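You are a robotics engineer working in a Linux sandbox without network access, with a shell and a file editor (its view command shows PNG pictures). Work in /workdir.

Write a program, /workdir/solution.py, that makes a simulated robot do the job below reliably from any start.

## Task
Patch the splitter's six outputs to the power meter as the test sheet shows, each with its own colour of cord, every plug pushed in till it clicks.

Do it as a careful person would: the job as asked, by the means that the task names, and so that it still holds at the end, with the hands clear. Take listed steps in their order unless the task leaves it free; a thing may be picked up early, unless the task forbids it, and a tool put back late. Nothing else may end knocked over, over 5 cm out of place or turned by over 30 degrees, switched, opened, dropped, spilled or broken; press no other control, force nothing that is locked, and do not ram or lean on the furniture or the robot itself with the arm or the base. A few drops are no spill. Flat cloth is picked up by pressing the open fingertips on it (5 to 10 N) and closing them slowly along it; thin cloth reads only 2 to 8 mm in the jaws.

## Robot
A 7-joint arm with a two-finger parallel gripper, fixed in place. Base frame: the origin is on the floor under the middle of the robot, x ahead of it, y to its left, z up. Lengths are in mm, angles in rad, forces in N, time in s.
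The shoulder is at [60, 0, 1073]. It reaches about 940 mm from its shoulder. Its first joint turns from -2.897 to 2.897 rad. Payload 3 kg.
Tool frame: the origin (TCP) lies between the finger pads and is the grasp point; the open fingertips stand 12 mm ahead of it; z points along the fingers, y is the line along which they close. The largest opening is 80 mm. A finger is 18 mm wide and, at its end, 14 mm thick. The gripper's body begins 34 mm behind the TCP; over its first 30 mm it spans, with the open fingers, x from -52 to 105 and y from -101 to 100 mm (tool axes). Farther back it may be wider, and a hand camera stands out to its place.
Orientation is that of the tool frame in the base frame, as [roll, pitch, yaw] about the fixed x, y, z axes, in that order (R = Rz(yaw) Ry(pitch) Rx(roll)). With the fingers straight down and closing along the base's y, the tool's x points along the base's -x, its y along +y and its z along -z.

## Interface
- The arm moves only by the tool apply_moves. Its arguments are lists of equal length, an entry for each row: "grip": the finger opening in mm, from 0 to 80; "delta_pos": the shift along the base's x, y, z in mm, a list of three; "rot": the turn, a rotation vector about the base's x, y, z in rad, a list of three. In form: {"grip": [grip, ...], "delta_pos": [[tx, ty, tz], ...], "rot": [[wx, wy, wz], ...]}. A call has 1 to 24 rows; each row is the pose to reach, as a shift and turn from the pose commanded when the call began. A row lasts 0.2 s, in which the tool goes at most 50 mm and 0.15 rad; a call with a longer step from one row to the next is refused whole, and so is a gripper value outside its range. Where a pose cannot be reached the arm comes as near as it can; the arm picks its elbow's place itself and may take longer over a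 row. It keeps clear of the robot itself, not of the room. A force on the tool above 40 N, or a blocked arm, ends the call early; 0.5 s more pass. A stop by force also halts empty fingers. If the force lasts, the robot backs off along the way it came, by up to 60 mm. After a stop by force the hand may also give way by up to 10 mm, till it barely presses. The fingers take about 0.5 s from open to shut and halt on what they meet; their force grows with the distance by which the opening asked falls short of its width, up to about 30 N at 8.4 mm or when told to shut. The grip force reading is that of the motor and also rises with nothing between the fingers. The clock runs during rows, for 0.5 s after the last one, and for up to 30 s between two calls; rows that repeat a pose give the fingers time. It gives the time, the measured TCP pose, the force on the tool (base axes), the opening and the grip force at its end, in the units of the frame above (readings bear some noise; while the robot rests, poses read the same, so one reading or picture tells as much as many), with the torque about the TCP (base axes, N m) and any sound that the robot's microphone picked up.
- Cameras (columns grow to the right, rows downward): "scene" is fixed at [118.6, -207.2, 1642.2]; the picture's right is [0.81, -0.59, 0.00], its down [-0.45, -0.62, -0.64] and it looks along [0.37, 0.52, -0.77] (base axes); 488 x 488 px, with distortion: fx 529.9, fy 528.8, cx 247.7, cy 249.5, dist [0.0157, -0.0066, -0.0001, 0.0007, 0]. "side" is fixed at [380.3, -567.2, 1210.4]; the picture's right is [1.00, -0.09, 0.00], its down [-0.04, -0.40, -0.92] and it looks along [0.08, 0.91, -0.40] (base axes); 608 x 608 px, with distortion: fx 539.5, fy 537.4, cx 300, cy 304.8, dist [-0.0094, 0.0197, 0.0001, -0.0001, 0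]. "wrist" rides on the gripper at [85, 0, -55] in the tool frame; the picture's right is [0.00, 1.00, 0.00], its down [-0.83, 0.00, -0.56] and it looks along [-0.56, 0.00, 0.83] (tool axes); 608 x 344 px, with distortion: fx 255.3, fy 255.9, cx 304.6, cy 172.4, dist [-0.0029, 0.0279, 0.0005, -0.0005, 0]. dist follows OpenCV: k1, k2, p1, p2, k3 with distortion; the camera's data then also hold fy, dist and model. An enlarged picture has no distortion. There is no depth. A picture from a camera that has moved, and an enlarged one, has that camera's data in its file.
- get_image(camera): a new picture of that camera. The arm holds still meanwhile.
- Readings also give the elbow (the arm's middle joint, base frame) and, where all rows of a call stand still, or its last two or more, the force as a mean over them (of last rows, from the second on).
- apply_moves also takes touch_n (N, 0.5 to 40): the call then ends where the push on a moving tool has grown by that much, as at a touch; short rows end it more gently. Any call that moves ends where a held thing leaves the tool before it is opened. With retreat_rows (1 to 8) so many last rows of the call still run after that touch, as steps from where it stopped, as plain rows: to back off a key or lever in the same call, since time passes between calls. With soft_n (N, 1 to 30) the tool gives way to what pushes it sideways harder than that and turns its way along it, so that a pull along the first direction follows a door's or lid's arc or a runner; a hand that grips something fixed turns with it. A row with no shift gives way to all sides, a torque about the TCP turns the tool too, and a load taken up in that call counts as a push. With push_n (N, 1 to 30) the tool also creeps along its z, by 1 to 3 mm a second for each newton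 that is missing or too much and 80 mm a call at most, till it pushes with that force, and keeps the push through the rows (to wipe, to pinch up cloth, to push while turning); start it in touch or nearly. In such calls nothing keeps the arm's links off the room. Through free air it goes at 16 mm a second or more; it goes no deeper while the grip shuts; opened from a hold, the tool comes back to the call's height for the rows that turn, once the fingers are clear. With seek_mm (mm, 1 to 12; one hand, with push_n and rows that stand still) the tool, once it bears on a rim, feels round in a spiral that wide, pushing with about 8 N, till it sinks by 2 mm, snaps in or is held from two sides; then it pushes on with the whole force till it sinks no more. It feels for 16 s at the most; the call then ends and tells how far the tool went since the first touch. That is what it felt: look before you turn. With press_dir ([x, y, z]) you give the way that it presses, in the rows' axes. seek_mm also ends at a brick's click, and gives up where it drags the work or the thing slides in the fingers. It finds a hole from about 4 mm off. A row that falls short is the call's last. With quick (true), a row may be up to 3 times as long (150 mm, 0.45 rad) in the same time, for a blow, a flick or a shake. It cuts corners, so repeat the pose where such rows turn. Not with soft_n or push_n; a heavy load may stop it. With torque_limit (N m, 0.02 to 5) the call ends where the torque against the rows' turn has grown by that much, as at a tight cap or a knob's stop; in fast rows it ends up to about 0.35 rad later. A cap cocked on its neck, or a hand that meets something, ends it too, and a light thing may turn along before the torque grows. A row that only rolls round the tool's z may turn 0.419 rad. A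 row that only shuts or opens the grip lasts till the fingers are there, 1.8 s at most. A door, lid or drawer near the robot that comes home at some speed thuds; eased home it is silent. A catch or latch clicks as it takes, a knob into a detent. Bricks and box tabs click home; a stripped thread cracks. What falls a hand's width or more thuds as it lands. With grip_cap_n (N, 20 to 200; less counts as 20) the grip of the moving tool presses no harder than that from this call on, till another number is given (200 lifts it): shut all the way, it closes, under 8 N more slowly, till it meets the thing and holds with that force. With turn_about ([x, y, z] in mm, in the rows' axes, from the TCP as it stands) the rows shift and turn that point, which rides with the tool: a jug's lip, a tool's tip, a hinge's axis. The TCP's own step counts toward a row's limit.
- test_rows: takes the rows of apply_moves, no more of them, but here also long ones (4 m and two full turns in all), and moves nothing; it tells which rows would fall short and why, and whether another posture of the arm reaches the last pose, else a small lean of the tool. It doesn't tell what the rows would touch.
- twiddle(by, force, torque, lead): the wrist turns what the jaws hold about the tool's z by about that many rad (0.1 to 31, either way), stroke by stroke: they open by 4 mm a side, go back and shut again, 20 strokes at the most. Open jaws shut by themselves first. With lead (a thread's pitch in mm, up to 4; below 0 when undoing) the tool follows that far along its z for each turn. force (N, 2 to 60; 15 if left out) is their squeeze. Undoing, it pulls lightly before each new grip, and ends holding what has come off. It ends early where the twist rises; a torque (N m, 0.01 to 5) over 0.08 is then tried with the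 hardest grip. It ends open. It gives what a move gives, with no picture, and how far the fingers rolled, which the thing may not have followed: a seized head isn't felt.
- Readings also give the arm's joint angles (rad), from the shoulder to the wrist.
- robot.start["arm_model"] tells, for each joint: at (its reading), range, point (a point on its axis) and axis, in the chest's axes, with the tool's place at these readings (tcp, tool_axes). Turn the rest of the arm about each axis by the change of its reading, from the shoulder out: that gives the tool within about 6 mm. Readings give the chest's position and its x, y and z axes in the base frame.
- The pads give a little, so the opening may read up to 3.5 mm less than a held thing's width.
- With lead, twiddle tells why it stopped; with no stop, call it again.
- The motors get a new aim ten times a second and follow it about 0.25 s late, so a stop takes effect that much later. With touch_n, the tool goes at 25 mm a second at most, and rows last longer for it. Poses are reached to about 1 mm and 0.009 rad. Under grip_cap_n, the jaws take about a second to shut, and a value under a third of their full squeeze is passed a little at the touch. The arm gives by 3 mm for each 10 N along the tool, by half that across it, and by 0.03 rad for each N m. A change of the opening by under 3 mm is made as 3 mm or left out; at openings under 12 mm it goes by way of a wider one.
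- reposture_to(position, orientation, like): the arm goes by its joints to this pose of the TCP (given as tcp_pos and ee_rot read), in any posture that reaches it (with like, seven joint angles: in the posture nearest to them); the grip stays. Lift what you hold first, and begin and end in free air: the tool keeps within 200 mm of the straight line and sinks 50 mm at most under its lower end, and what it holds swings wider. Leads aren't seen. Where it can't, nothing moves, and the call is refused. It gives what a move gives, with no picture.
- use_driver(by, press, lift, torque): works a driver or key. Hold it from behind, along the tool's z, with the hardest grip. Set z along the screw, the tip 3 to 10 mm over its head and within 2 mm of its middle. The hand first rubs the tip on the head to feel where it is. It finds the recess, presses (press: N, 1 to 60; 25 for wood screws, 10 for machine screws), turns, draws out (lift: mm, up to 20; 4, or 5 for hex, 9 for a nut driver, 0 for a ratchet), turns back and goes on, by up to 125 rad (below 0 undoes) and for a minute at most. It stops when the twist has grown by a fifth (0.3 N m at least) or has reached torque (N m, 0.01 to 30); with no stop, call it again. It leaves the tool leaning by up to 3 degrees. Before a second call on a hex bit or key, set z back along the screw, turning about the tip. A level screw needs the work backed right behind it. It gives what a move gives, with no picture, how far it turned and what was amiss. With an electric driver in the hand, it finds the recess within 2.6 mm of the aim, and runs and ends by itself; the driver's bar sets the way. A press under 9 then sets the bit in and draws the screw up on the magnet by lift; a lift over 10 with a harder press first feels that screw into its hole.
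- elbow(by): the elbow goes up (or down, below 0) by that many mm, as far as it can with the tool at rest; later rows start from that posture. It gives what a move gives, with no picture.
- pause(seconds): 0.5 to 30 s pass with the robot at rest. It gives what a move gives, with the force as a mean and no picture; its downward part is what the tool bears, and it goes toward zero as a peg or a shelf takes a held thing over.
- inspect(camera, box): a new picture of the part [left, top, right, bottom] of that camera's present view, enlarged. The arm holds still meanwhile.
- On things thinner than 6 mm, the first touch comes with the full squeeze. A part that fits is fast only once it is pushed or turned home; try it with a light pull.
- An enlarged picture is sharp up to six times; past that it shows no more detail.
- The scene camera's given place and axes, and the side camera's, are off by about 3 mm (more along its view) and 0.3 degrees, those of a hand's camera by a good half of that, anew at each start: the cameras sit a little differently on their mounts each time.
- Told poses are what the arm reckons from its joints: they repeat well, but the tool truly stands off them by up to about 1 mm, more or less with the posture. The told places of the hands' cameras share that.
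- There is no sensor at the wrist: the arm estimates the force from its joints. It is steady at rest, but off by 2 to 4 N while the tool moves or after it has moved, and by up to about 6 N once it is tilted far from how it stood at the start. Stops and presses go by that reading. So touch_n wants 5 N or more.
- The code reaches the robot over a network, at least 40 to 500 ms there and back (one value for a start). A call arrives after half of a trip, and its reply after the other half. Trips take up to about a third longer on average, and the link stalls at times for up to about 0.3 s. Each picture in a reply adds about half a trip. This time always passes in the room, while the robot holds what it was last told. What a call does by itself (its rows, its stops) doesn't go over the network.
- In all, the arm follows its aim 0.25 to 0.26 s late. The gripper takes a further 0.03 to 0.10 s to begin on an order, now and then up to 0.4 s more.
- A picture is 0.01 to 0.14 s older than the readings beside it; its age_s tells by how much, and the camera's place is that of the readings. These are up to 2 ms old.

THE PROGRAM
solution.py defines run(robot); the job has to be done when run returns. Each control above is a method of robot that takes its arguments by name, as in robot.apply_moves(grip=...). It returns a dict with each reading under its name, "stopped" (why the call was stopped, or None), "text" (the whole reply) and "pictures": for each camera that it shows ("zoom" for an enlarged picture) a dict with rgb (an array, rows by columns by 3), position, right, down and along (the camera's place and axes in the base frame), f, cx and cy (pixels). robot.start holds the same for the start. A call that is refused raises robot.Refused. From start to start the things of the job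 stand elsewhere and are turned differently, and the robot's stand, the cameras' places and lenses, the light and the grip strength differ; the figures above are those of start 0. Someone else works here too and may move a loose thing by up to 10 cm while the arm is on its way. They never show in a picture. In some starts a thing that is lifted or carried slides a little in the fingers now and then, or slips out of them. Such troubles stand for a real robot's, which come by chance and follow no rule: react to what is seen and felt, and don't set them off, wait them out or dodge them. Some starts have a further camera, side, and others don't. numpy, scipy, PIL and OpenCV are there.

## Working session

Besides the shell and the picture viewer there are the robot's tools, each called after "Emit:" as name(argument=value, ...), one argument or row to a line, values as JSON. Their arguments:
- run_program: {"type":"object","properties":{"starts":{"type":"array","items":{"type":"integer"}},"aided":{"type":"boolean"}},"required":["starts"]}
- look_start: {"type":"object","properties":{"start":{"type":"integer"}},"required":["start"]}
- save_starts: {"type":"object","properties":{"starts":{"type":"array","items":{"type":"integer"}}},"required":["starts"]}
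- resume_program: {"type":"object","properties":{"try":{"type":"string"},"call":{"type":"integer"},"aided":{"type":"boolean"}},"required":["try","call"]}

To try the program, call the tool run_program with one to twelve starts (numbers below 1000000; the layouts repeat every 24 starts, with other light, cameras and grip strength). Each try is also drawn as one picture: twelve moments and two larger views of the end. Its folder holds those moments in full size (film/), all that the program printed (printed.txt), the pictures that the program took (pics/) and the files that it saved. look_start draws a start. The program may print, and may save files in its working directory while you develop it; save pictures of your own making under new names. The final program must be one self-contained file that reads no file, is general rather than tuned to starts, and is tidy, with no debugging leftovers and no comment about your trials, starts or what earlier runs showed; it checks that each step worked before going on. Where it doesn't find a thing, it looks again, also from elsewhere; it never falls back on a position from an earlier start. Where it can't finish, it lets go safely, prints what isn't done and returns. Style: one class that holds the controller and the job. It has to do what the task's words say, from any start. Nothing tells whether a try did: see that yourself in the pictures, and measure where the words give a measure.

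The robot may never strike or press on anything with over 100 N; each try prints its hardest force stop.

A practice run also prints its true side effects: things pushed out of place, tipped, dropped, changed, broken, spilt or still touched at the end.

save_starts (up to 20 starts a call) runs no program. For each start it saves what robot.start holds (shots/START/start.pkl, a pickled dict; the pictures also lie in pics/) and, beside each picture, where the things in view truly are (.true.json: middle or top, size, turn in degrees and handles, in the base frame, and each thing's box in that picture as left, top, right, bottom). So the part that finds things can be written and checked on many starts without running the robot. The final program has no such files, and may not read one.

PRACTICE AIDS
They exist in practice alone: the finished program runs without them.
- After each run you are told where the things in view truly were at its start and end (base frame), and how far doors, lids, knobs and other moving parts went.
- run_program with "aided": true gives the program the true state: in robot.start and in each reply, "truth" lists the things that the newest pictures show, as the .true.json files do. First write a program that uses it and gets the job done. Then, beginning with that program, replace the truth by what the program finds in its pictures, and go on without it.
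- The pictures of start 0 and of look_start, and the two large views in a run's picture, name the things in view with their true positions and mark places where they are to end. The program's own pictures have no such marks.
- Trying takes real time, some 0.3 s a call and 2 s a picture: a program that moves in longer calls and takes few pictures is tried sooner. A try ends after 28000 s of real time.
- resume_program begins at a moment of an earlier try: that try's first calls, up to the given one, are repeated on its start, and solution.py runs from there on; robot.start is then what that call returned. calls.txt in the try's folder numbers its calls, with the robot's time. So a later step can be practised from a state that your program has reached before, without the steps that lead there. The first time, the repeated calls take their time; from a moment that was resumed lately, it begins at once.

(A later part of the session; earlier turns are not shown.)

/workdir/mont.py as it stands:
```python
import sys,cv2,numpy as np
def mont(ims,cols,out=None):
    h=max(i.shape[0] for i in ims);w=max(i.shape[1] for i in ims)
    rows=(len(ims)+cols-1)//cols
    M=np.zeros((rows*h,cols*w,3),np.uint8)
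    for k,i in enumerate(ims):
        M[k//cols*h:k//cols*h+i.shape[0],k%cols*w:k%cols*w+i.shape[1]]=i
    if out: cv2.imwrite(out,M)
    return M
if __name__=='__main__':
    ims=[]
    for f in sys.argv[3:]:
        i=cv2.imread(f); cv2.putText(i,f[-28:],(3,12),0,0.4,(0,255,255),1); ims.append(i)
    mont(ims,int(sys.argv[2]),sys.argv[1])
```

```bash
cd /workdir && sed -n 420,830p main.py
```

```text
        box = SimpleNamespace(centre=guess[:3], heading=guess[3] / 100, score=-result.fun)
        between = np.array([self.socket(box, index + 0.5) for index in range(5)])
        box.light = np.median(self.sample(view.rgb.mean(2), self.project(view, between)))
        return box

    def find_rows(self, view):
        """Rows of six sockets in a picture; their pitch gives their distance."""
        green = self.greenness(view)
        spots = cv2.GaussianBlur(green, (0, 0), 2.5) - cv2.GaussianBlur(green, (0, 0), 6)
        rows, columns = np.nonzero(spots == cv2.dilate(spots, np.ones((7, 7), np.uint8)))
        strongest = np.argsort(-spots[rows, columns])[:150]
        rays = self.rays(view, np.c_[columns, rows][strongest])
        rays = rays[rays[:, 2] < -0.2]
        rays /= -rays[:, 2:]
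        first, last = (index.ravel() for index in np.indices((len(rays), len(rays))))
        span = rays[last] - rays[first]
        drop = 5 * self.PITCH / np.maximum(np.linalg.norm(span, axis=1), 1e-6)
        heading = np.arctan2(span[:, 0], -span[:, 1])
        centre = view.eye + (rays[first] + rays[last]) / 2 * drop[:, None]
        facing = np.sum((centre - view.eye) * self.ahead(heading), 1)
        keep = (drop > 120) & (drop < 650) & (facing > 0.25 * drop)
        if self.table is not None:
            keep &= abs(centre[:, 2] - self.table - self.SOCKET_HEIGHT) < 0.12 * drop
        centre, heading = centre[keep], heading[keep]
        stations = self.PITCH * np.arange(-3, 3.1, 0.5)[:, None] + np.outer(np.arange(13) % 2, [-6, 0, 6])
        points = centre[:, None, None] + stations[None, :, :, None] * self.right(heading)[:, None, None]
        level = self.sample(cv2.GaussianBlur(green, (0, 0), 1.2), self.project(view, points)).mean(2)
        contrast = np.sqrt(np.maximum(level[:, 1::2] - np.maximum(level[:, :-1:2], level[:, 2::2]), 0))
        score = contrast.mean(1) + np.sort(contrast, 1)[:, 1]
        found = []
        for index in np.argsort(-score)[:12]:
            if score[index] > 3.5 and all(self.rows_apart(view, centre[index], box.centre) for box in found):
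                found.append(self.fit_row(view, centre[index], heading[index]))
        return [box for box in found if box.score > 3]

    @staticmethod
    def rows_apart(view, one, other):
        """Whether two row centres lie on clearly different lines of sight."""
        one, other = one - view.eye, other - view.eye
        return np.linalg.norm(np.cross(one, other)) / np.linalg.norm(one) > 130

    def face_view(self, box):
        """A close picture of a box's front."""
        self.grip = 80.0
        self.travel(box.centre - self.ahead(box.heading) * 85 + UP * 100, box.heading, self.FACE_LEAN)
        return self.picture()

    def measure_box(self, guess):
        """Measure a box from close by; None if its sockets are not there."""
        view = self.face_view(guess)
        fits = [self.fit_row(view, box.centre, box.heading) for box in (guess, *self.find_rows(view))
                if np.linalg.norm(box.centre - guess.centre) < 150]
        box = max(fits, key=lambda fit: fit.score)
        box.view = view
        return box if box.score > 5 else None

    def remeasure(self, box):
        """Bring a box's place up to date; returns the picture of its front."""
        for shift in (0, 60, -60):
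            fit = self.measure_box(SimpleNamespace(
                centre=box.centre + self.right(box.heading) * shift + self.ahead(box.heading) * min(shift, 0),
                heading=box.heading))
            if fit is not None:
                box.centre, box.heading = fit.centre, fit.heading
                print('remeasured', box.centre.round(1), np.degrees(box.heading).round(1), round(fit.score, 1), 'moved', np.linalg.norm((self.box_middle(box) - box.origin)[:2]).round(1))  # DBG
                return fit.view
        raise RuntimeError('a box was lost from sight')

    def locate_boxes(self):
        """Look round from above for the two boxes, beginning where the scene camera points."""
        scene = self.robot.start['pictures']['scene']
        drop = scene['position'][2] - (self.SHOULDER[2] - 300)
        middle = self.azimuth(np.array(scene['position']) - np.array(scene['along']) * drop / scene['along'][2])
        found = []
        for offset, reach in ((0, 400), (0.35, 330), (-0.35, 330), (0, 500), (0.9, 400), (-0.9, 400)):
            start, swing = self.azimuth(self.pos), self.wrap(middle + offset - self.azimuth(self.pos))
            for share in np.linspace(0, 1, int(abs(swing) / 0.7) + 2)[1:]:
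                azimuth = start + share * swing
                self.move(self.SHOULDER + self.ahead(azimuth) * reach + UP * 50, azimuth, 0.0)
            view = self.picture()
            if self.gains is None:
                self.gains = view.gains
            for guess in self.find_rows(view):
                if any(np.linalg.norm(guess.centre - box.centre) < 200 for box in found):
                    continue
                box = self.measure_box(guess)
                if box is not None and box.score > 7:
                    found.append(box)
                    self.table = np.mean([box.centre[2] for box in found]) - self.SOCKET_HEIGHT
            if len(found) >= 2:
                self.boxes = sorted(sorted(found, key=lambda box: -box.score)[:2], key=lambda box: box.light)
                for box in self.boxes:
                    box.origin = self.box_middle(box)
                    print('box', box.centre.round(1), np.degrees(box.heading).round(1), round(box.score, 1))  # DBG
                return
        raise RuntimeError('the splitter and the meter were not found')

    def box_middle(self, box):
        return box.centre + self.ahead(box.heading) * self.BOX_DEPTH / 2

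    def proudness(self, box, neighbour):
        """How far the neighbour stands ahead of a box's front, within the hand's width of its sockets."""
        front = neighbour.centre + np.outer(np.linspace(-0.5, 0.5, 66) * self.BOX_WIDTH,
                                            self.right(neighbour.heading)) - box.centre
        near = abs(front @ self.right(box.heading)) < 2.5 * self.PITCH + 106
        return np.max(-front[near] @ self.ahead(box.heading), initial=-np.inf)

    def plan_nudge(self, box, neighbour):
        """Where to push a box's front, and how far, to line it up with the least shift of its middle."""
        inward = np.sign((neighbour.centre - box.centre) @ self.right(box.heading))
        plans = []
        for across in inward * self.PITCH * np.arange(-1, 4):
            arm = self.right(box.heading) * across
            for push in np.arange(3.0, 70.0, 2.0):
                heading = box.heading + push * across / (134 ** 2 + across ** 2)
                moved = SimpleNamespace(heading=heading, centre=(
                    box.centre + arm + self.ahead(box.heading) * push - self.right(heading) * across))
                shift = np.linalg.norm(self.box_middle(moved) - box.origin)
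                proud = max(self.proudness(neighbour, moved), self.proudness(moved, neighbour))
                if shift < self.NUDGE_LIMIT:
                    plans.append((10 * max(proud - self.PROUD_LIMIT + 4, 0) + shift, across, push))
        return min(plans)[1:] if plans else None

    def make_room(self):
        """Ease a box back where it would keep the hand from its neighbour's inner sockets."""
        for _ in range(3):
            box, neighbour = max((self.boxes, self.boxes[::-1]), key=lambda pair: self.proudness(*pair[::-1]))
            proud = self.proudness(neighbour, box)
            plan = self.plan_nudge(box, neighbour) if proud > self.PROUD_LIMIT else None
            print('proud', round(proud, 1), plan)  # DBG
            if plan is None:
                return
            across, push = plan
            forward = self.ahead(box.heading)
            touch = box.centre + self.right(box.heading) * across - forward * 14 + UP * 22
            self.grip = 0.0
            if not self.come_over(touch - forward * 30, box.heading, self.LEAN):
                return
            self.move(touch - forward * 30)
            self.move(touch + forward * 5, step=3, touch_n=5)
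            self.move(self.pos + forward * (push + 7), step=2, touch_n=32)
            self.move(self.pos - forward * 40)
            box.centre = box.centre + forward * push / 2
            self.remeasure(box)

    # ------------------------------------------------------------------ the test sheet

    @staticmethod
    def against_paper(view):
        """A picture of the sheet, given against the white of its paper."""
        size = int(view.matrix[0, 0] / 26) * 2 + 1
        paper = cv2.morphologyEx(cv2.blur(view.rgb.min(2), (3, 3)), cv2.MORPH_CLOSE, np.ones((size, size), np.uint8))
        return view.rgb / np.maximum(paper, 60)[..., None]

    @staticmethod
    def find_bars(ink):
        """The left and right ends of the six bars in an upside-down mask of ink, top row first, or None."""
        for step, length in ((cv2.MORPH_CLOSE, 5), (cv2.MORPH_OPEN, 17)):
            ink = cv2.morphologyEx(np.uint8(ink), step, np.ones((1, length), np.uint8))
        _, labels, stats, centres = cv2.connectedComponentsWithStats(ink)
        width = stats[:, cv2.CC_STAT_WIDTH]
        wide = np.nonzero((width > 55) & (width < 150) & (stats[:, cv2.CC_STAT_HEIGHT] < 0.3 * width))[0]
        for one in wide:
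            stack = wide[(abs(centres[wide, 0] - centres[one, 0]) < 14) & (abs(width[wide] / width[one] - 1) < 0.2)]
            stack = stack[np.argsort(-centres[stack, 1])]
            for bars in (stack[first:first + 6] for first in range(len(stack) - 5)):
                pitch = -np.diff(centres[bars, 1])
                if np.ptp(pitch) < 0.5 * pitch.mean():
                    pixels = [np.argwhere(labels == bar)[:, ::-1] for bar in bars]
                    return np.array([[bar[abs(bar[:, 0] - end) < 4].mean(0)
                                      for end in (bar[:, 0].max(), bar[:, 0].min())] for bar in pixels])
        return None

    @staticmethod
    def glyph_likeness(ink, glyph):
        """How well a character matches somewhere in a patch of ink."""
        drawn = cv2.putText(np.zeros((160, 160), np.uint8), glyph, (20, 130), cv2.FONT_HERSHEY_SIMPLEX, 4, 255, 14)
        left, top, wide, high = cv2.boundingRect(drawn)
        drawn = drawn[top:top + high, left:left + wide].astype(np.float32)
        shapes = [cv2.resize(drawn, (round(height * stretch * wide / high), height), interpolation=cv2.INTER_AREA)
                  for height in (19, 21, 23, 25) for stretch in (0.8, 0.95, 1.1)]
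        return max(cv2.matchTemplate(ink, cv2.GaussianBlur(np.pad(shape, 3), (0, 0), 1), cv2.TM_CCOEFF_NORMED).max()
                   for shape in shapes)

    def decipher(self, image, bars):
        """Read each bar's colour, output and channel; None if one of them is unclear."""
        plan = np.float32([(end, 30 + 32 * row) for row in range(6) for end in (60, 230)])
        sheet = cv2.warpPerspective(image, cv2.findHomography(bars.reshape(-1, 2), plan)[0], (290, 220))
        rows = [sheet[10 + 32 * row:51 + 32 * row] for row in range(6)]
        labels = [row[12:29, 110:180].reshape(-1, 3) for row in rows]
        tints = self.tints(np.array([label[np.argsort(np.ptp(label, axis=1))[-350:]].mean(0) for label in labels]))
        scores = [np.transpose(list(tints.values()))]
        for glyphs, columns in (('123456', slice(8, 56)), ('ABCDEF', slice(236, 284))):
            scores.append(np.array([[self.glyph_likeness(1 - row[:, columns].mean(2), glyph) for glyph in glyphs]
                                    for row in rows]))
        picks = [linear_sum_assignment(-score)[1] for score in scores]
        if any(score[range(6), pick].min() < least for score, pick, least in zip(scores, picks, (0.2, 0.7, 0.75))):
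            return None
        return {list(tints)[colour]: (output, channel) for colour, output, channel in zip(*picks)}

    def read_sheet(self):
        """Read the sheet that stands behind the boxes, from as many places as it takes."""
        self.grip = 80.0
        for back, across, height in ((210, 0, 430), (150, 0, 400), (180, -70, 450), (180, 70, 380), (260, 0, 450)):
            self.travel(self.work_point(back, across) + UP * height, self.work_heading(), np.radians(40))
            image = self.against_paper(self.picture())
            for level in (0.8, 0.86, 0.73):
                bars = self.find_bars(image.min(2) < level)
                sheet = None if bars is None else self.decipher(image, bars)
                if sheet:
                    self.sheet = sheet
                    print('sheet:', ', '.join(f'{output + 1} {colour} {"ABCDEF"[channel]}'
                                              for colour, (output, channel) in sheet.items()))
                    return
        raise RuntimeError('the test sheet could not be read')

    # ------------------------------------------------------------------ cords on the table

    def tints(self, rgb):
        """How well each pixel, given against the table's white, matches each colour of cord."""
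        red, green, blue = np.moveaxis(rgb, -1, 0)
        hue = np.degrees(np.arctan2(0.866 * (green - blue), red - (green + blue) / 2))
        chroma = np.ptp(rgb, axis=-1)
        tints = {colour: np.minimum(chroma / full, 1) * np.exp(-0.5 * (((hue - mid + 180) % 360 - 180) / width) ** 2)
                 for colour, (mid, width, full) in self.COLOURS.items()}
        bright = np.clip((chroma / np.maximum(1.03 - rgb.min(-1), 0.05) - 0.62) / 0.25, 0, 1)
        tints['orange'] *= bright
        tints['brown'] *= 1 - bright
        return tints

    def open_view(self, view):
        """Mask of the picture that the fingers, the boxes and the seated plugs leave free."""
        half = self.reply['grip_width'] / 2
        solids = [self.pos + self.rot.apply([(x, side * (half + y), z) for x in (-12, 12) for y, z in (
            (-2, 14), (17, 14), (-2, -30), (30, -30))]) for side in (-1, 1)]
        for box in self.boxes:
            solids.append(np.array([self.at_height(
                box.centre + self.right(box.heading) * side * (self.BOX_WIDTH / 2 + 2) + self.ahead(box.heading) * deep,
                high) for side in (-1, 1) for deep in (-2, self.BOX_DEPTH) for high in (8, self.BOX_HEIGHT + 2)]))
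        for colour, end in self.plugged:
            heading = self.boxes[end].heading
            solids.append(np.array([
                self.socket_for(colour, end) + self.right(heading) * side - self.ahead(heading) * out + UP * high
                for side in (-8, 8) for out in (0, self.SEATED_LENGTH) for high in (-8, 7)]))
        mask = np.ones(view.rgb.shape[:2], np.uint8)
        for solid in solids:
            corners = np.clip(self.project(view, solid), -5000, 5000).astype(np.int32)
            cv2.fillConvexPoly(mask, cv2.convexHull(corners), 0)
        return mask.astype(np.float32)

    def chart(self, view, centre, half):
        """A plan of the table round a point, a pixel to the millimetre, sorted by colour of cord."""
        origin = self.at_height(centre - half, self.PLUG_AXIS)
        grid = (origin, np.eye(3)[0], np.eye(3)[1], (2 * half, 2 * half))
        seen = self.rectify(view, self.open_view(view), *grid) > 0.99
        rgb = cv2.GaussianBlur(self.rectify(view, view.rgb, *grid), (0, 0), 0.6)
        grey = np.where(seen, rgb.mean(2), 180)
        white = cv2.medianBlur(np.clip(grey * 0.8, 30, 255).astype(np.uint8), 35) / np.float32(0.8)
        rgb = np.where(seen[..., None], rgb / white[..., None], 1).astype(np.float32)
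        tints = self.tints(rgb)
        wires = np.max(list(tints.values()), axis=0) > 0.25
        return SimpleNamespace(origin=origin, eye=view.eye, rgb=rgb, seen=seen, white=white, tints=tints, wires=wires)

    def read_chart(self, chart, layer, points):
        return self.sample(layer.astype(np.float32, copy=False), (points - chart.origin)[..., :2])

    def match_plug(self, chart, colour, centre, heading):
        """Match a plug's coloured outline near a point; returns the likeness and the best centre."""
        forward, right = self.ahead(heading), self.right(heading)
        sight = (centre - chart.eye) / (chart.eye[2] - centre[2])
        slant = np.array([sight @ forward, sight @ right])
        template = np.zeros((4 * 23, 4 * 67), np.uint8)
        for outline, half_height in ((((-3, 4.5), (17, 4.5)), 4), (((-25, 2), (-3, 3.5)), 1), (((-40, 1.5), (-25, 1.5)), 0)):
            corners = [np.array([along + 35.5, side * wide + 11.5]) + level * half_height * slant
                       for along, wide in outline for side in (-1, 1) for level in (-1, 1)]
            cv2.fillConvexPoly(template, cv2.convexHull(np.round(np.array(corners) * 4 - 0.5).astype(np.int32)), 255)
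        template = cv2.GaussianBlur(cv2.resize(template, (67, 23), interpolation=cv2.INTER_AREA) / np.float32(255),
                                    (0, 0), 0.9)
        corner = centre - forward * 51 - right * 16 - chart.origin
        patch = cv2.warpAffine(chart.tints[colour], np.c_[forward[:2], right[:2], corner[:2]], (99, 33),
                               flags=cv2.INTER_LINEAR | cv2.WARP_INVERSE_MAP)
        likeness = np.nan_to_num(cv2.matchTemplate(patch, template, cv2.TM_CCOEFF_NORMED))
        row, column = np.unravel_index(likeness.argmax(), likeness.shape)
        return likeness[row, column], centre + forward * (column - 16) + right * (row - 5)

    def find_plugs(self, chart):
        """The plugs that lie in a chart."""
        plugs = []
        for colour, tint in chart.tints.items():
            solid = cv2.GaussianBlur(tint, (0, 0), 3.5)
            rows, columns = np.nonzero((solid > 0.4) & (solid == cv2.dilate(solid, np.ones((19, 19), np.uint8))))
            for index in np.argsort(-solid[rows, columns])[:14]:
                centre = chart.origin + [columns[index], rows[index], 0]
                heading = 0.0
                for turns in (np.arange(0, 360, 10), np.arange(-6, 7, 2), (-1, 0, 1)):
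                    fits = [(*self.match_plug(chart, colour, centre, heading + turn), heading + turn)
                            for turn in np.radians(turns)]
                    likeness, centre, heading = max(fits, key=lambda fit: fit[0])
                plug = SimpleNamespace(colour=colour, centre=centre, heading=self.wrap(heading), likeness=likeness)
                body = self.read_chart(chart, tint, self.patch(centre, heading, (0, 14), (0, 2))).mean()
                nose = self.read_chart(chart, tint, self.patch(centre, heading, (21, 26), (0, 2))).mean()
                around = self.patch(centre, heading, (-22, 26), (0, 7))
                if (likeness > self.least_likeness and body > 0.4 and nose < 0.6 * body
                        and self.read_chart(chart, chart.seen, around).mean() > 0.9
                        and self.read_chart(chart, chart.white, around).mean() > 90):
                    plugs.append(plug)
        return sorted(plugs, key=lambda plug: -plug.likeness)

    def patch(self, centre, heading, along, across):
        """Points a millimetre apart within a range along a line and a range on both sides of it."""
        sides = np.arange(across[0], across[1] + 0.5)
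        along, across = np.meshgrid(np.arange(along[0], along[1] + 0.5), np.append(-sides[::-1], sides))
        return centre + along[..., None] * self.ahead(heading) + across[..., None] * self.right(heading)

    def open_ends(self, colour):
        return [end for end in (0, 1) if (colour, end) not in self.plugged]

    def missing(self):
        """How many plugs are neither seated nor seen."""
        return 2 * len(self.sheet) - len(self.plugged) - len(self.loose)

    def look(self, point, height, heading, half):
        """Chart the table round a point and bring the list of loose plugs up to date."""
        chart = self.chart(self.aim_at(point, height, heading), point, half)
        plugs = self.find_plugs(chart)
        remembered = [plug for plug in self.loose if np.linalg.norm(plug.centre - point) > 110
                      and all(other.colour != plug.colour or np.linalg.norm(other.centre - plug.centre) > 70
                              for other in plugs)]
        self.loose = []
        for plug in plugs + remembered:
            alike = [other for other in self.loose if other.colour == plug.colour]
            if (len(alike) < len(self.open_ends(plug.colour))
                    and all(np.linalg.norm(plug.centre - other.centre) > 25 for other in alike)
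                    and all(np.linalg.norm(plug.centre - other.centre) > 6 for other in self.loose)):
                self.loose.append(plug)
        return chart

    def survey(self):
        """Look over the table in front of the boxes till all loose plugs are found."""
        stations = [(170, across, 350, 0.0) for across in (-270, 0, 270)]
        stations += [(20, side * 380, 300, -side * 0.85) for side in (1, -1)]
        stations += [(back, across * side, 250, 0.4 * side) for back, side in ((90, 1), (260, -1))
                     for across in (-390, -130, 130, 390)]
        for back, across, height, turn in stations:
            if not self.missing():
                break
            known = self.loose
            self.look(self.work_point(back, across), height, self.work_heading() + turn, height)
            self.loose += [plug for plug in known if all(plug.colour != other.colour for other in self.loose)]
        if self.area is None:
            corners = [self.socket(box, index) for box in self.boxes for index in (-1, 6)]
            corners += [self.work_point(260, across) for across in (-260, 260)] + [plug.centre for plug in self.loose]
            self.area = cv2.convexHull(np.float32(corners)[:, :2].copy())
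        print('survey', round(self.reply['time']), 'missing', self.missing(), [(plug.colour, *plug.centre[:2].round().astype(int).tolist(), round(np.degrees(plug.heading)), round(float(plug.likeness), 2)) for plug in self.loose])  # DBG

    def trace(self, chart, plug, length=330):
        """Follow a cord from its plug, also where it is hidden; gives its points every 5 mm."""
        tint = np.where(chart.seen, cv2.GaussianBlur(chart.tints[plug.colour], (0, 0), 0.8), 0.1)
        points = plug.centre - np.outer(np.arange(5, 26, 5), self.ahead(plug.heading))
        paths, headings, scores = points[None], np.full((1, 5), plug.heading), np.zeros(1)
        bends = np.radians(np.arange(-18, 19, 6))
        for _ in range(5, length // 5):
            heading = (headings[:, -1:] + bends).ravel()
            parent = np.repeat(np.arange(len(paths)), len(bends))
            point = paths[parent, -1] - 5 * self.ahead(heading)
            fresh = np.linalg.norm(paths[parent, :-4] - point[:, None], axis=2).min(1) > 6
            score = (scores[:, None] - 1.5 * bends ** 2).ravel() + self.read_chart(chart, tint, point) * fresh
            order = np.argsort(-score)
            cells = np.round(np.c_[point[order, :2] / 1.5, heading[order] * 6])
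            best = order[np.sort(np.unique(cells, axis=0, return_index=True)[1])[:250]]
            paths = np.concatenate([paths[parent[best]], point[best, None]], 1)
            headings, scores = np.c_[headings[parent[best]], heading[best]], score[best]
        seen = self.read_chart(chart, chart.seen, paths[0]) > 0.5
        found = seen & (self.read_chart(chart, tint, paths[0]) > 0.12)
        count = np.cumsum(2 * found - seen.astype(int))[::-1].argmax()
        smooth = np.convolve(np.pad(headings[0], (1, 2), mode='edge'), np.ones(4) / 4, 'valid')
        return [SimpleNamespace(distance=5.0 * (index + 1), point=paths[0, index], heading=smooth[index],
                                found=found[index]) for index in range(len(found) - count)]

    def examine(self, expected):
        """Look closely at a plug; returns it with its surroundings, or None if it is not there."""
        known = self.loose
        chart = self.look(expected.centre, 250, self.work_heading(), 280)
        alike = [plug for plug in self.loose if plug.colour == expected.colour
                 and np.linalg.norm(plug.centre - expected.centre) < 70 and all(plug is not old for old in known)]
        if not alike:
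            print('not there', expected.colour, expected.centre.round())  # DBG
            return None
        plug = min(alike, key=lambda plug: np.linalg.norm(plug.centre - expected.centre))
        plug.chart, plug.cord = chart, self.trace(chart, plug)
        plug.others = self.foreign(chart, plug)
        plug.end = self.destination(plug)
        return plug

    def foreign(self, chart, plug):
        """The chart's cords and plugs, less this plug and its cord."""
        own = np.zeros(chart.wires.shape, np.uint8)
        line = np.array([plug.centre] + [piece.point for piece in plug.cord])
        cv2.polylines(own, [np.round(line - chart.origin)[:, :2].astype(np.int32)], False, 1, 7)
        body = self.patch(plug.centre, plug.heading, (-18, 22), (0, 7)).reshape(-1, 3)
        cv2.fillConvexPoly(own, cv2.convexHull(np.round(body - chart.origin)[:, :2].astype(np.int32)), 1)
        return (chart.wires & (own == 0)).astype(np.float32)

    def destination(self, plug):
        """The index of the box that a plug is to go into."""
        ends = self.open_ends(plug.colour)
        mates = [other.centre for other in self.loose if other.colour == plug.colour and other is not plug]
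        offset = plug.centre - (mates[0] if mates else self.work_point(0, 0))
        return ends[0] if len(ends) == 1 else int(offset @ (self.boxes[1].centre - self.boxes[0].centre) > 0)

    # ------------------------------------------------------------------ bringing a plug within reach
```

```bash
cd /workdir && sed -n 830,1225p main.py
```

```text
    # ------------------------------------------------------------------ bringing a plug within reach

    def clutter(self, plug, centre, heading, along, across):
        """Area of other cords within a patch on each side of a line."""
        values = self.read_chart(plug.chart, plug.others, self.patch(centre, heading, along, across))
        return values[:len(values) // 2].sum(), values[len(values) // 2:].sum()

    def meets_plug(self, plug, centre, heading, opening=OPENING):
        """Whether the fingers or the camera would come down on another plug."""
        for other in self.loose:
            offset = other.centre + np.outer(np.arange(-15, 26, 5), self.ahead(other.heading)) - centre
            along, across = offset @ self.ahead(heading), abs(offset @ self.right(heading))
            if other is not plug and (np.any((along > -12) & (along < 16) & (across < opening / 2 + 19))
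                                      or np.any((abs(along + 97) < 20) & (across < 19))):
                return True
        return False

    def accessible(self, point, heading, lean=LEAN, margin=5.0):
        pos = self.at_height(point, self.tip_drop(lean))
        return self.in_reach(pos, heading, lean) and self.clearance(pos, heading, lean) > margin

    def is_crossed(self, plug):
        """Whether another cord runs over or under the plug's body."""
        return min(self.clutter(plug, plug.centre, plug.heading, (-12, 26), (8, 12))) > 5

    def is_crowded(self, plug):
        return sum(self.clutter(plug, plug.centre, plug.heading, (-10, 8), (8, 25))) > 6

    def slack(self, plug, point, distance):
        """How much cord is to spare when the place that far from the plug is brought to a point."""
        spans = [np.linalg.norm(point - self.socket_for(colour, end))
                 for colour, end in self.plugged if colour == plug.colour]
        return self.CORD_SPAN - distance - max(spans, default=0)

    def list_holds(self, plug):
        """The ways to take a plug or its cord for laying it elsewhere, the best first."""
        body = SimpleNamespace(distance=-3.0, point=plug.centre + self.ahead(plug.heading) * 3, heading=plug.heading)
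        holds = []
        for piece in [body] + [piece for piece in plug.cord[3:16] + plug.cord[16::2] if piece.found]:
            for skew in np.radians((0,) if piece is body else (0, 20, -20, 40, -40, 60, -60)):
                opening = self.OPENING if piece is body else 16 + 9 * abs(np.tan(skew))
                for flip, lean, extra in ((0, self.LEAN, 0), (0, self.STEEP, 10), (np.pi, self.LEAN, 30),
                                          (np.pi, self.STEEP, 30)):
                    heading = piece.heading + skew + flip
                    point = piece.point + self.ahead(heading) * (0 if piece is body else 2 * np.sin(lean))
                    if not self.accessible(point, heading, lean, 4):
                        continue
                    if piece is body:
                        cost = 70 * self.is_crossed(plug)
                    else:
                        wires = sum(self.clutter(plug, point, heading, (-8, 5), (3, opening / 2 + 15)))
                        cost = 20 + piece.distance / 3 + 35 * skew ** 2 + min(6 * wires, 90)
                    cost += extra + 100 * self.meets_plug(plug, point, heading, opening)
                    cost += self.chance.uniform(0, 15 * max(self.setbacks[plug.colour, plug.end] - 1, 0))
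                    holds.append(SimpleNamespace(distance=piece.distance, point=point, along=piece.heading, cost=cost,
                                                 heading=heading, flip=flip, lean=lean, opening=opening))
        return sorted(holds, key=lambda hold: hold.cost)

    def choose_spot(self, plug, hold):
        """Where to bring the hand so that a plug held close lies clear and within reach."""
        chart = plug.chart
        room = cv2.distanceTransform((chart.seen & (plug.others == 0)).astype(np.uint8), cv2.DIST_L2, 3)
        shifts = np.stack(np.meshgrid(np.arange(-200, 201, 10), np.arange(-200, 201, 10), 0), -1).reshape(-1, 3)
        shifts = shifts[self.box_gap(plug.centre + shifts) > 100]
        length = np.linalg.norm(shifts, axis=1)
        spots = []
        for heading in self.work_heading() + np.radians(np.arange(-90, 91, 15)):
            outline = np.array([self.ahead(heading) * along + self.right(heading) * across
                                for along in (-14, -3, 8, 20, 30) for across in (-20, -10, 0, 10, 20)])
            free = self.read_chart(chart, room, (plug.centre + shifts)[:, None] + outline).min(1)
            costs = (length / 4 + np.maximum(shifts @ self.ahead(hold.along), 0) / 2 + 60 * (length < 35)
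                     + 25 * abs(self.wrap(heading - hold.along)) + 12 * np.maximum(12 - free, 0) + 100 * (free < 3))
            spots += [(cost, plug.centre + shift, heading) for cost, shift in zip(costs, shifts)]
        for _, centre, heading in sorted(spots, key=lambda spot: spot[0])[:4000]:
            hand = centre - self.ahead(heading) * hold.distance
            if (cv2.pointPolygonTest(self.area, (centre[0], centre[1]), True) > 0 and 300 < self.radius(centre) < 790
                    and self.slack(plug, hand, hold.distance) > 0 and self.accessible(centre, heading, margin=25)
                    and self.accessible(hand, heading + hold.flip, hold.lean, 10)):
                return hand, heading + hold.flip
        return None

    def choose_tow(self, plug, hold):
        """Where to bring the hand so that a cord held far from its plug draws it out to the open table."""
        across = (hold.point - self.work_point(0, 0)) @ self.right(self.work_heading())
        goal = self.work_point(280, np.clip(across, -230, 230))
        for share in np.linspace(1, 0.2, 9):
            hand = hold.point + share * (goal - hold.point)
            if (np.linalg.norm(hand - hold.point) > 40 and self.slack(plug, hand, hold.distance) > 0
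                    and self.accessible(hand, hold.heading, hold.lean, 10)):
                return hand, hold.heading
        return None

    def relay(self, plug, hold):
        """Take a plug or its cord and lay it elsewhere; tells whether the arm could try."""
        spot = (self.choose_spot if hold.distance <= 80 else self.choose_tow)(plug, hold)
        if spot is None:
            return False
        hand, heading = spot
        floor = self.tip_drop(hold.lean)
        self.grip = hold.opening
        print('  relay d', hold.distance, 'cost', round(hold.cost), 'at', hold.point[:2].round(), round(np.degrees(hold.heading)), 'skew', round(np.degrees(self.wrap(hold.heading - hold.along))), 'lean', round(np.degrees(hold.lean)), 'to', hand[:2].round(), round(np.degrees(heading)))  # DBG
        if not self.come_over(self.at_height(hold.point, floor), hold.heading, hold.lean,
                              [(self.at_height(hand, floor + 5), heading, hold.lean)]):
            return False
        height = self.lower(hold.point, hold.heading, hold.lean, self.OVER_CORDS if hold.distance < 0 else 0)
        if height > 7:
            self.rise()
            return True
        self.set_grip(0.0)
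        print('  height', round(height, 1), 'width', self.reply['grip_width'])  # DBG
        back = self.pos - self.ahead(hold.along) * (35 if self.is_crossed(plug) else 3) + UP * 6
        if self.clearance(back, hold.heading, hold.lean) < 3:
            back = self.pos + UP * 6
        if self.creep(back, hold.heading):
            self.convey(self.at_height(hand, floor + 22), heading)
        plug.centre = self.at_height(self.pos, self.PLUG_AXIS) + self.ahead(self.heading + hold.flip) * hold.distance
        if hold.distance > 80:
            plug.centre = self.at_height(self.pos + (plug.cord[0].point - self.pos) * hold.distance
                                         / np.linalg.norm(plug.cord[0].point - self.pos), self.PLUG_AXIS)
        self.put_down()
        return True

    def convey(self, goal, heading):
        """Bring what the fingers hold to a pose, by a way that keeps the hand clear."""
        start, start_heading, lean = self.pos, self.heading, self.lean
        turn = self.turn_between(start, start_heading, goal, heading)
        away = -self.ahead(self.work_heading())
        least = min(self.clearance(start, start_heading, lean) - 1, 6)

        def is_clear(via, part):
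            legs = ((start, via, 0, part), (via, goal, part, 1))
            return all(self.clearance(begin + share * (end - begin),
                                      start_heading + turn * (first + share * (last - first)), lean) > least
                       for begin, end, first, last in legs for share in np.linspace(0.1, 1, 10))

        middle = (start + goal) / 2 + UP * 10
        detours = [(middle, 0.5), (start + away * 50 + UP * 20, 0.0), (middle + away * 40 + UP * 25, 0.5),
                   (start + away * 90 + UP * 40, 0.3), (middle + away * 80 + UP * 50, 0.5)]
        via, part = next((detour for detour in detours if is_clear(*detour)),
                         (self.at_height(start, self.TRAVEL_HEIGHT), 0.0))
        return self.creep(via, start_heading + turn * part, lean) and self.creep(goal, heading, lean)

    def put_down(self):
        """Lower what the fingers hold to the table, let go and rise."""
        floor = self.at_height(self.pos, self.tip_drop(self.lean) + 5)
        if self.clearance(floor, self.heading, self.lean) > 2:
            self.move(floor, step=6, touch_n=7)
        self.set_grip(self.OPENING)
        self.rise()

    def rake(self, plug):
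        """Hook the shut fingertips behind a cord that lies against a box and draw it out."""
        line = [SimpleNamespace(distance=-7.0, point=plug.centre + self.ahead(plug.heading) * 7)]
        line += [piece for piece in plug.cord if piece.found]
        points = np.array([piece.point for piece in line])
        widths = np.interp([piece.distance for piece in line], (0, 25), (4.5, 1.5))
        floor = self.tip_drop(self.LEAN)
        options = []
        for piece in line:
            heading = min(self.boxes, key=lambda box: np.linalg.norm(box.centre - piece.point)).heading
            beside = abs((points - piece.point) @ self.right(heading)) < 17
            edge = np.max(((points - piece.point) @ self.ahead(heading) + widths)[beside])
            for gap, cost in ((8, 0), (5, 10), (2.5, 45), (-3, 150 + 3 * abs(piece.distance + 7))):
                pos = self.at_height(piece.point + self.ahead(heading) * (edge + gap + 2.6), floor)
                if edge < 25 and self.accessible(pos, heading, margin=3):
                    options.append((cost + abs(piece.distance - 55) + self.chance.uniform(0, 20), piece, pos, heading))
                    break
        if not options:
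            return False
        _, piece, pos, heading = min(options, key=lambda option: option[0])
        stroke = np.clip(140 - self.box_gap(pos[None])[0] + max(piece.distance - 55, 0), 45, 220)
        while stroke > 30 and self.slack(plug, pos - self.ahead(heading) * stroke, piece.distance) < 0:
            stroke -= 10
        end = pos - self.ahead(heading) * stroke
        print('  rake d', piece.distance, 'at', pos[:2].round(), 'stroke', round(stroke))  # DBG
        self.grip = 0.0
        if not self.come_over(pos, heading, self.LEAN, [(end, heading, self.LEAN)]):
            return False
        height = self.lower(pos, heading, self.LEAN)
        print('  height', round(height, 1))  # DBG
        if height < 9:
            if height > 1.8:
                self.rows(np.outer(np.arange(9), -self.ahead(heading) * 2.5) - UP)
            self.creep(self.at_height(end, floor + 0.9))
            self.move(self.pos + self.ahead(heading) * 4 + UP * 12)
            plug.centre = plug.centre - self.ahead(heading) * stroke / 2
        self.rise()
        return True

    def shift(self, plug):
        """Get a plug out to where the hand can take it."""
        holds = self.list_holds(plug)
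        near_box = self.box_gap(plug.centre[None])[0] < 110
        hard = not holds or holds[0].cost > 120 or self.setbacks[plug.colour, plug.end] % 4 == 3
        if near_box and hard and self.rake(plug):
            return
        for _ in range(3):
            if not holds or self.relay(plug, holds[0]):
                return
            holds = [hold for hold in holds if abs(self.wrap(hold.heading - holds[0].heading)) > 0.5
                     or abs(hold.distance - holds[0].distance) > 50]

    # ------------------------------------------------------------------ plugging in

    def holding(self):
        return 6.8 < self.reply['grip_width'] < 9.4

    def staging(self, box, index):
        return self.at_height(self.socket(box, index) - self.ahead(box.heading) * 70, self.CARRY_HEIGHT)

    def pick(self, plug, box, index):
        """Take a plug by its body; returns how far its nose is ahead and how high the hand has to be, or None."""
        high = self.is_crowded(plug) or self.is_crossed(plug)
        point = plug.centre - self.ahead(plug.heading) * (0 if high else 3)
        seat = self.socket(box, index) - self.ahead(box.heading) * 15 + UP * 11
        self.grip = self.OPENING
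        if not self.come_over(self.at_height(point, self.tip_drop(self.LEAN)), plug.heading, self.LEAN,
                              [(pos, box.heading, self.LEAN) for pos in (self.staging(box, index), seat)]):
            return None
        height = self.lower(point, plug.heading, self.LEAN, self.OVER_CORDS if high else 0)
        if height < self.OVER_CORDS + 1.6:
            self.set_grip(0.0)
        print('  pick', 'high' if high else 'deep', round(height, 1), self.reply['grip_width'], 'table', round(self.table, 1))  # DBG
        if not self.holding():
            self.set_grip(self.OPENING)
            self.rise()
            return None
        return SimpleNamespace(nose=self.PLUG_HALF_LENGTH - (self.pos - plug.centre) @ self.ahead(plug.heading),
                               level=self.pos[2] + self.SOCKET_HEIGHT - self.PLUG_AXIS)

    def carry(self, box, index):
        """Bring the held plug in front of its socket."""
        lifted = self.at_height(self.pos, 55)
        if self.clearance(lifted - self.ahead(self.heading) * 15, self.heading, self.LEAN) > 5:
            lifted -= self.ahead(self.heading) * 15
        return (self.creep(lifted) and self.holding() and self.convey(self.staging(box, index), box.heading)
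                and self.holding())

    def press(self, forward, rest, limit, end):
        """Push on in small steps till the latch clicks, the force passes a limit or the hand the end."""
        for _ in range(14):
            if self.clicks or not self.holding():
                break
            self.rows(np.outer([1, 2, 2], forward))
            print('     press', round((self.pos - end) @ forward, 1), round((rest - self.force) @ forward, 1))  # DBG
            if (rest - self.force) @ forward > limit or (self.pos - end) @ forward > 5:
                break
        return self.clicks > 0

    def ease_off(self, forward, rest):
        self.rows([forward * ((self.force - rest) @ forward) / self.STIFFNESS] * 2)

    def insert(self, box, index, held):
        """Push the held plug into its socket till it clicks."""
        fit = self.fit_row(self.picture(), box.centre, box.heading)
        print('  refit', (fit.centre - box.centre).round(1), np.degrees(fit.heading - box.heading).round(1), round(fit.score, 1), 'z', round(fit.centre[2], 1), 'level', round(held.level, 1))  # DBG
        if fit.score < 4 or np.linalg.norm(fit.centre - box.centre) > 15:
            return False
        box.centre, box.heading = fit.centre, fit.heading
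        forward = self.ahead(box.heading)
        mouth = np.append((self.socket(box, index) - forward * held.nose)[:2], held.level)
        end = mouth + forward * self.SOCKET_DEPTH
        self.move(mouth - forward * 14, box.heading, self.LEAN, step=12)
        if not self.settle(mouth - forward * 5, box.heading, self.LEAN, 0.5) or not self.holding():
            return False
        rest, self.clicks = self.force, 0
        self.rows(np.outer([2, 4, 6, 7, 7], forward))
        if not self.press(forward, rest, 14, end) and self.holding():
            self.ease_off(forward, rest)
            self.rows(np.zeros((3, 3)), push_n=10, seek_mm=4, press_dir=forward.tolist())
            print('     seek', round((self.pos - end) @ forward, 1), self.reply['text'][:0])  # DBG
            self.press(forward, rest, 22, end)
        print('  insert', self.clicks, 'lateral', round((self.pos - end) @ self.right(box.heading), 1), 'z', round(self.pos[2] - end[2], 1))  # DBG
        self.ease_off(forward, rest)
        return self.clicks > 0

    def withdraw(self):
        """Let go of a seated plug and rise clear of it."""
        self.set_grip(self.OPENING)
        self.move(self.pos + UP * 18 - self.ahead(self.heading) * 8, step=10)
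        self.move(self.at_height(self.pos - self.ahead(self.heading) * 40, self.TRAVEL_HEIGHT))

    def give_back(self, box):
        """Take a plug that did not go in away from its box and lay it down."""
        back = -self.ahead(box.heading)
        self.move(self.pos + back * 20, step=4, touch_n=10)
        self.creep(self.at_height(self.pos + back * 30, 80))
        self.creep(self.at_height(self.pos + back * (130 - self.box_gap(self.pos[None])[0]), 60))

    def plug_in(self, plug):
        """Take a plug to its socket and seat it."""
        box, index = self.boxes[plug.end], self.sheet[plug.colour][plug.end]
        held = self.pick(plug, box, index)
        if held is None:
            return
        arrived = self.carry(box, index)
        if arrived and self.insert(box, index, held):
            self.withdraw()
            self.plugged.add((plug.colour, plug.end))
            self.loose = [other for other in self.loose if other is not plug]
            print(f'{self.name(plug.colour, plug.end)} clicked in')
            return
        print('  failed, arrived', arrived, self.reply['stopped'], self.reply['grip_width'], self.force)  # DBG
        if self.box_gap(self.pos[None])[0] < 100 and self.reply['grip_width'] > 2:
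            self.give_back(box)
        plug.centre = self.at_height(self.pos, self.PLUG_AXIS)
        self.put_down()
        if arrived:
            self.remeasure(box)

    def check_seated(self):
        """Look at both fronts and strike off the plugs that are not in their sockets."""
        for end, box in enumerate(self.boxes):
            view = self.remeasure(box)
            for colour in self.sheet:
                points = self.patch(self.socket_for(colour, end) + UP * 2, box.heading, (-25, -14), (0, 1))
                rgb = np.stack([self.sample(view.rgb[..., channel], self.project(view, points))
                                for channel in range(3)], -1)
                tint = self.tints(rgb / 180)[colour].mean()
                print('  seated', colour, end, round(tint, 2))  # DBG
                if tint < 0.15:
                    self.plugged.discard((colour, end))

    # ------------------------------------------------------------------ the job

    def name(self, colour, end):
        return f'the {colour} plug at {("output", "channel")[end]} {("123456", "ABCDEF")[end][self.sheet[colour][end]]}'

    def is_walled_in(self, plug):
        return self.clearance(self.at_height(plug.centre, self.tip_drop(self.LEAN)), plug.heading, self.LEAN) <= 5

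    def next_plug(self):
        """Plugs against a box come first, then those that slack loops of cord would soon cover."""
        heading, middle = self.work_heading(), self.work_point(0, 0)

        def rank(plug):
            offset = plug.centre - middle
            return (abs(offset @ self.right(heading)) + abs(offset @ self.ahead(heading)) / 2
                    - 600 * self.is_walled_in(plug) + 700 * (self.setbacks[plug.colour, self.destination(plug)] // 5))

        return min(self.loose, key=rank)

    def handle(self, plug):
        """Do the next thing that a plug needs."""
        tries = self.setbacks[plug.colour, plug.end]
        direct = self.accessible(plug.centre, plug.heading) and not self.meets_plug(plug, plug.centre, plug.heading)
        print(round(self.reply['time']), 'handle', plug.colour, plug.end, plug.centre[:2].round(1), round(np.degrees(plug.heading)), round(float(plug.likeness), 2), 'tries', tries, 'direct', direct, 'crossed', self.is_crossed(plug), 'cord', len(plug.cord) * 5)  # DBG
        if direct and (tries % 3 == 2 if self.is_crossed(plug) else (plug.colour, plug.end) != self.last_failure):
            self.plug_in(plug)
            self.last_failure = plug.colour, plug.end
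        else:
            self.shift(plug)
            self.last_failure = None
        self.setbacks[plug.colour, plug.end] += 1

    def patch_all(self):
        unseen = 0
        for _ in range(90):
            if len(self.plugged) == 2 * len(self.sheet):
                self.check_seated()
                if len(self.plugged) == 2 * len(self.sheet):
                    return
            if self.missing() > unseen or not self.loose:
                self.survey()
                if not self.loose and self.least_likeness < 0.65:
                    return
                if not self.loose:
                    self.least_likeness -= 0.07
            unseen = self.missing()
            plug = self.examine(self.next_plug()) if self.loose else None
            if plug is not None:
                if self.setbacks[plug.colour, plug.end] > 12:
                    return
                self.handle(plug)

    def run(self):
        try:
            self.locate_boxes()
            self.calibrate_mount()
            self.read_sheet()
            self.make_room()
            self.patch_all()
        except (RuntimeError, self.robot.Refused) as trouble:
            print('stopped:', trouble)
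            if len(self.boxes) == 2 and self.grip == 0:
                self.put_down()
        self.rise()
        undone = [self.name(colour, end) for colour in self.sheet for end in self.open_ends(colour)]
        print('all twelve plugs are seated' if self.sheet and not undone else 'not done: ' + (', '.join(undone) or 'all'))
        print('time', round(self.reply['time']))  # DBG


def run(robot):
    Patcher(robot).run()
```

```bash
cd /workdir && cat dev.py rl.py t5.py t4.py; cat lg.py; ls runs | tail -20; nproc; free -g
```

```text
"""solution.py for development: the debug prints go to a file, so the tool's reply stays short"""
import sys
s=open('/workdir/main.py').read(); s=s[:s.index('\ndef run(robot):')]
s=s.replace("UP = np.array([0.0, 0.0, 1.0])","""UP = np.array([0.0, 0.0, 1.0])
_print = print
def print(*a):
    with open('log.txt', 'a') as f: _print(*a, file=f)
    if str(a[0]).startswith(('all twelve', 'not done', 'stopped', 'time')): _print(*a)
""",1)
tail=open(sys.argv[1]).read() if len(sys.argv)>1 else "\ndef run(robot):\n    Patcher(robot).run()\n"
open('/workdir/solution.py','w').write(s+'\n'+tail)
"""load a run: Patcher with boxes, table, gains from its log"""
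import re,glob,numpy as np,off,cv2
from types import SimpleNamespace as NS
good={'blue': (0, 2), 'orange': (1, 0), 'green': (2, 4), 'brown': (3, 1), 'red': (4, 5),'yellow': (5, 3)}
def nums(s): return [float(x) for x in re.findall(r'-?\d+\.?\d*',s)]
def load(run,start,t=0):
    d=f'runs/{run}_start{start}'; P=off.mk(); P.sheet=good; P.boxes=[]; P.dir=d
    P.times={int(l.split()[0]):float(l.split()[1]) for l in open(d+'/calls.txt') if l[0].isdigit()}
    P.pics=sorted(glob.glob(d+'/pics/*wrist.png'),key=lambda f:int(f.split('/')[-1].split('_')[0]))
    shots=[l.split() for l in open(d+'/calls.txt') if 'get_image' in l]
    P.calls={num(f):int(l[0]) for f,l in zip(P.pics[1:],shots)}
    P.times={num(f):float(l[1]) for f,l in zip(P.pics[1:],shots)}
    P.gains=off.see(P,P.pics[1]).gains
    for l in open(d+'/log.txt'):
        m=re.match(r'(?:survey )?(\d+) ',l)
        if m and int(m[1])>max(t,100): break
        n=nums(l)
        if l.startswith('box'): P.boxes.append(NS(centre=np.array(n[:3]),heading=np.radians(n[3])))
        if l.startswith('pads'):
            P.mount=np.array(n[3:6])
            for b in P.boxes: b.centre=b.centre+P.attitude(b.heading,P.FACE_LEAN).apply(P.mount)
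        if l.startswith('table'): P.table=n[0]
        if l.startswith('remeasured'):
            b=min(P.boxes,key=lambda b:np.linalg.norm(b.centre-n[:3])); b.centre=np.array(n[:3]); b.heading=np.radians(n[3])
        m=re.match(r'the (\w+) plug at (\w+) . clicked',l)
        if m and t: P.plugged.add((m[1],int(m[2]=='channel')))
    return P
def num(f): return int(f.split('/')[-1].split('_')[0])
def pic_at(P,t):
    """last wrist picture taken at or before robot time t"""
    return [f for f in P.pics if P.times.get(num(f),0)<=t+0.6][-1]
def plan(P,f,back=150,across=0,size=(1000,560),scale=1.0):
    v=off.see(P,f); h=P.work_heading(); o=P.work_point(back-size[1]/2,across-size[0]/2)+[0,0,2]
    im=P.rectify(v,v.rgb,o,P.right(h)/scale,-P.ahead(h)/scale,(int(size[0]*scale),int(size[1]*scale)))
    return np.clip(im[...,::-1]*1.1,0,255).astype(np.uint8)
import rl,off,cv2,numpy as np,sys,re
from mont import mont
ims=[]
for run,s in [('032',x) for x in (48,49,51,53,54,55,57,59)]:
    P=rl.load(run,s); t=int(re.search(r'survey (\d+)',open(P.dir+'/log.txt').read())[1])
    fs=[f for f in P.pics[1:] if P.times[rl.num(f)]<=t+1 and abs(off.data(f)['position'][2]-1090)<4]
    for f in fs[:3]:
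        v=off.see(P,f); h=P.work_heading(); o=P.work_point(-150,-700)
        g=P.rectify(v,v.rgb,o,P.right(h)*4,-P.ahead(h)*4,(350,160))
        w=cv2.medianBlur(np.clip(g.mean(2),0,255).astype(np.uint8),9)
        im=np.clip(g[...,::-1],0,255).astype(np.uint8).copy()
        for lv,c in ((120,(0,0,255)),(145,(255,0,0))):
            cs,_=cv2.findContours((w>lv).astype(np.uint8),cv2.RETR_LIST,cv2.CHAIN_APPROX_NONE); cv2.drawContours(im,cs,-1,c,1)
        ims.append(im)
mont(ims,3,'v/a.png')
import rl,re,cv2,numpy as np,off,sys
run=sys.argv[1]
for s in sys.argv[2:]:
    P=rl.load(run,s); L=open(P.dir+'/log.txt').read().split('\n'); o=[]
    stag=[f for f in P.pics[1:] if off.data(f)['position'][2]<850]; k=0
    for i,l in enumerate(L):
        m=re.match(r'(\d+) handle (\w+) (\d)',l)
        if m: t,col,end=int(m[1]),m[2],int(m[3])
        if l.startswith('  pick'): pk=l.split()[1][0]; ph=float(l.split()[2])
        if l.startswith('  refit'):
            n=rl.nums(l); z,level=n[-2:]; f=stag[k]; k+=1
            v=off.see(P,f,8); 
            top=P.pos+P.ahead(P.heading)*(17 if pk=='h' else 20)
            g=P.rectify(v,v.rgb,top+[0,0,2]-P.right(P.heading)*8,P.right(P.heading)/10,np.array([0,0,-.1]),(161,200))
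            c=np.ptp(g[:,60:100].mean(1),axis=1); r=np.argmax(c>0.5*c[:150].max()); drop=r/10-2+4   # axis below TCP
            row=np.ptp(g[r+5:r+20].mean(0),axis=1); w=np.nonzero(row>0.5*row.max())[0]; lat=(w[0]+w[-1])/20-8
            pr=[rl.nums(x) for x in L[i+1:i+9] if 'press' in x]; 
            seek=any('seek' in x for x in L[i+1:i+[j for j,x in enumerate(L[i:]) if 'insert' in x or 'failed' in x][0]])
            contact=[p-q/2.8 for p,q in pr if q>4][:1]
            o.append(f"{col[:2]}{end}{pk} ez{level-drop-z:+.1f} l{level-drop-782:+.1f} y{lat:+.1f} c{contact[0] if contact else 0:+.0f}{'S' if seek else ''}")
    print(s,' | '.join(o))
"""lg.py RUN START [t0 t1]: compact log"""
import sys,re
L=open(f'runs/{sys.argv[1]}_start{sys.argv[2]}/log.txt').read().split('\n')
t0,t1=(int(sys.argv[3]),int(sys.argv[4])) if len(sys.argv)>3 else (0,1e9)
out=[];t=0;prev=''
for l in L:
    l=l.strip()
    if not l or re.match(r'(press|refit|seated|sheet|pads|table)',l) or 'snap' in l or 'changed by as much' in l: continue
    m=re.match(r'(\d+) handle (\w+) (\d) \[\s*(\S+)\s+(\S+)\s*\] (\S+) (\S+) tries (\d+) direct (\w+) crossed (\w+)(.*)',l)
    if m:
        t=int(m[1]); l=f"\n{t} {m[2][:3]}{m[3]} ({float(m[4]):.0f},{float(m[5]):.0f},{m[6]}) {m[7][1:]} t{m[8]}{' D' if m[9]=='True' else ''}{' X' if m[10]=='True' else ''}"
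    elif l.startswith('survey'):
        m=re.match(r'survey (\d+) missing (-?\d+)',l); t=int(m[1]); l=f'S{m[2]}'
    else:
        l=re.sub(r'np.float64|table 7[\d.]*|None stopped in row \d*:|the force on the tool |lean 27 |lateral |\.0\b|\.(?=[ \]])','',l)
        l=re.sub(r'the (\w+) plug at (.*) clicked in','OK',l); l=re.sub(r' +',' ',l).replace('[ ','[')
        l=l.replace('relay d ','R').replace(' cost ',' c').replace('height ','h').replace(' width ',' w').replace('not there','no').replace(' skew ',' sk')[:110]
    if t0<=t<=t1: out.append(l)
s=' |'.join(out); s=re.sub(r'((?: \|S\d \|no \w+ )\[[^\]]*\])(?: \|S\d \|no \w+ \[[^\]]*\]){2,}',r'\1 ...',s)
print(s)
030_start4
031_start4
032_start48
032_start49
032_start51
032_start53
032_start54
032_start55
032_start57
032_start59
033_start14
033_start4
034_start14
034_start4
035_start4
036_start4
037_start4
038_start4
039_start4
040_start4
2
               total        used        free      shared  buff/cache   available
Mem:               3           0           3           0           0           3
Swap:              0           0           0
```

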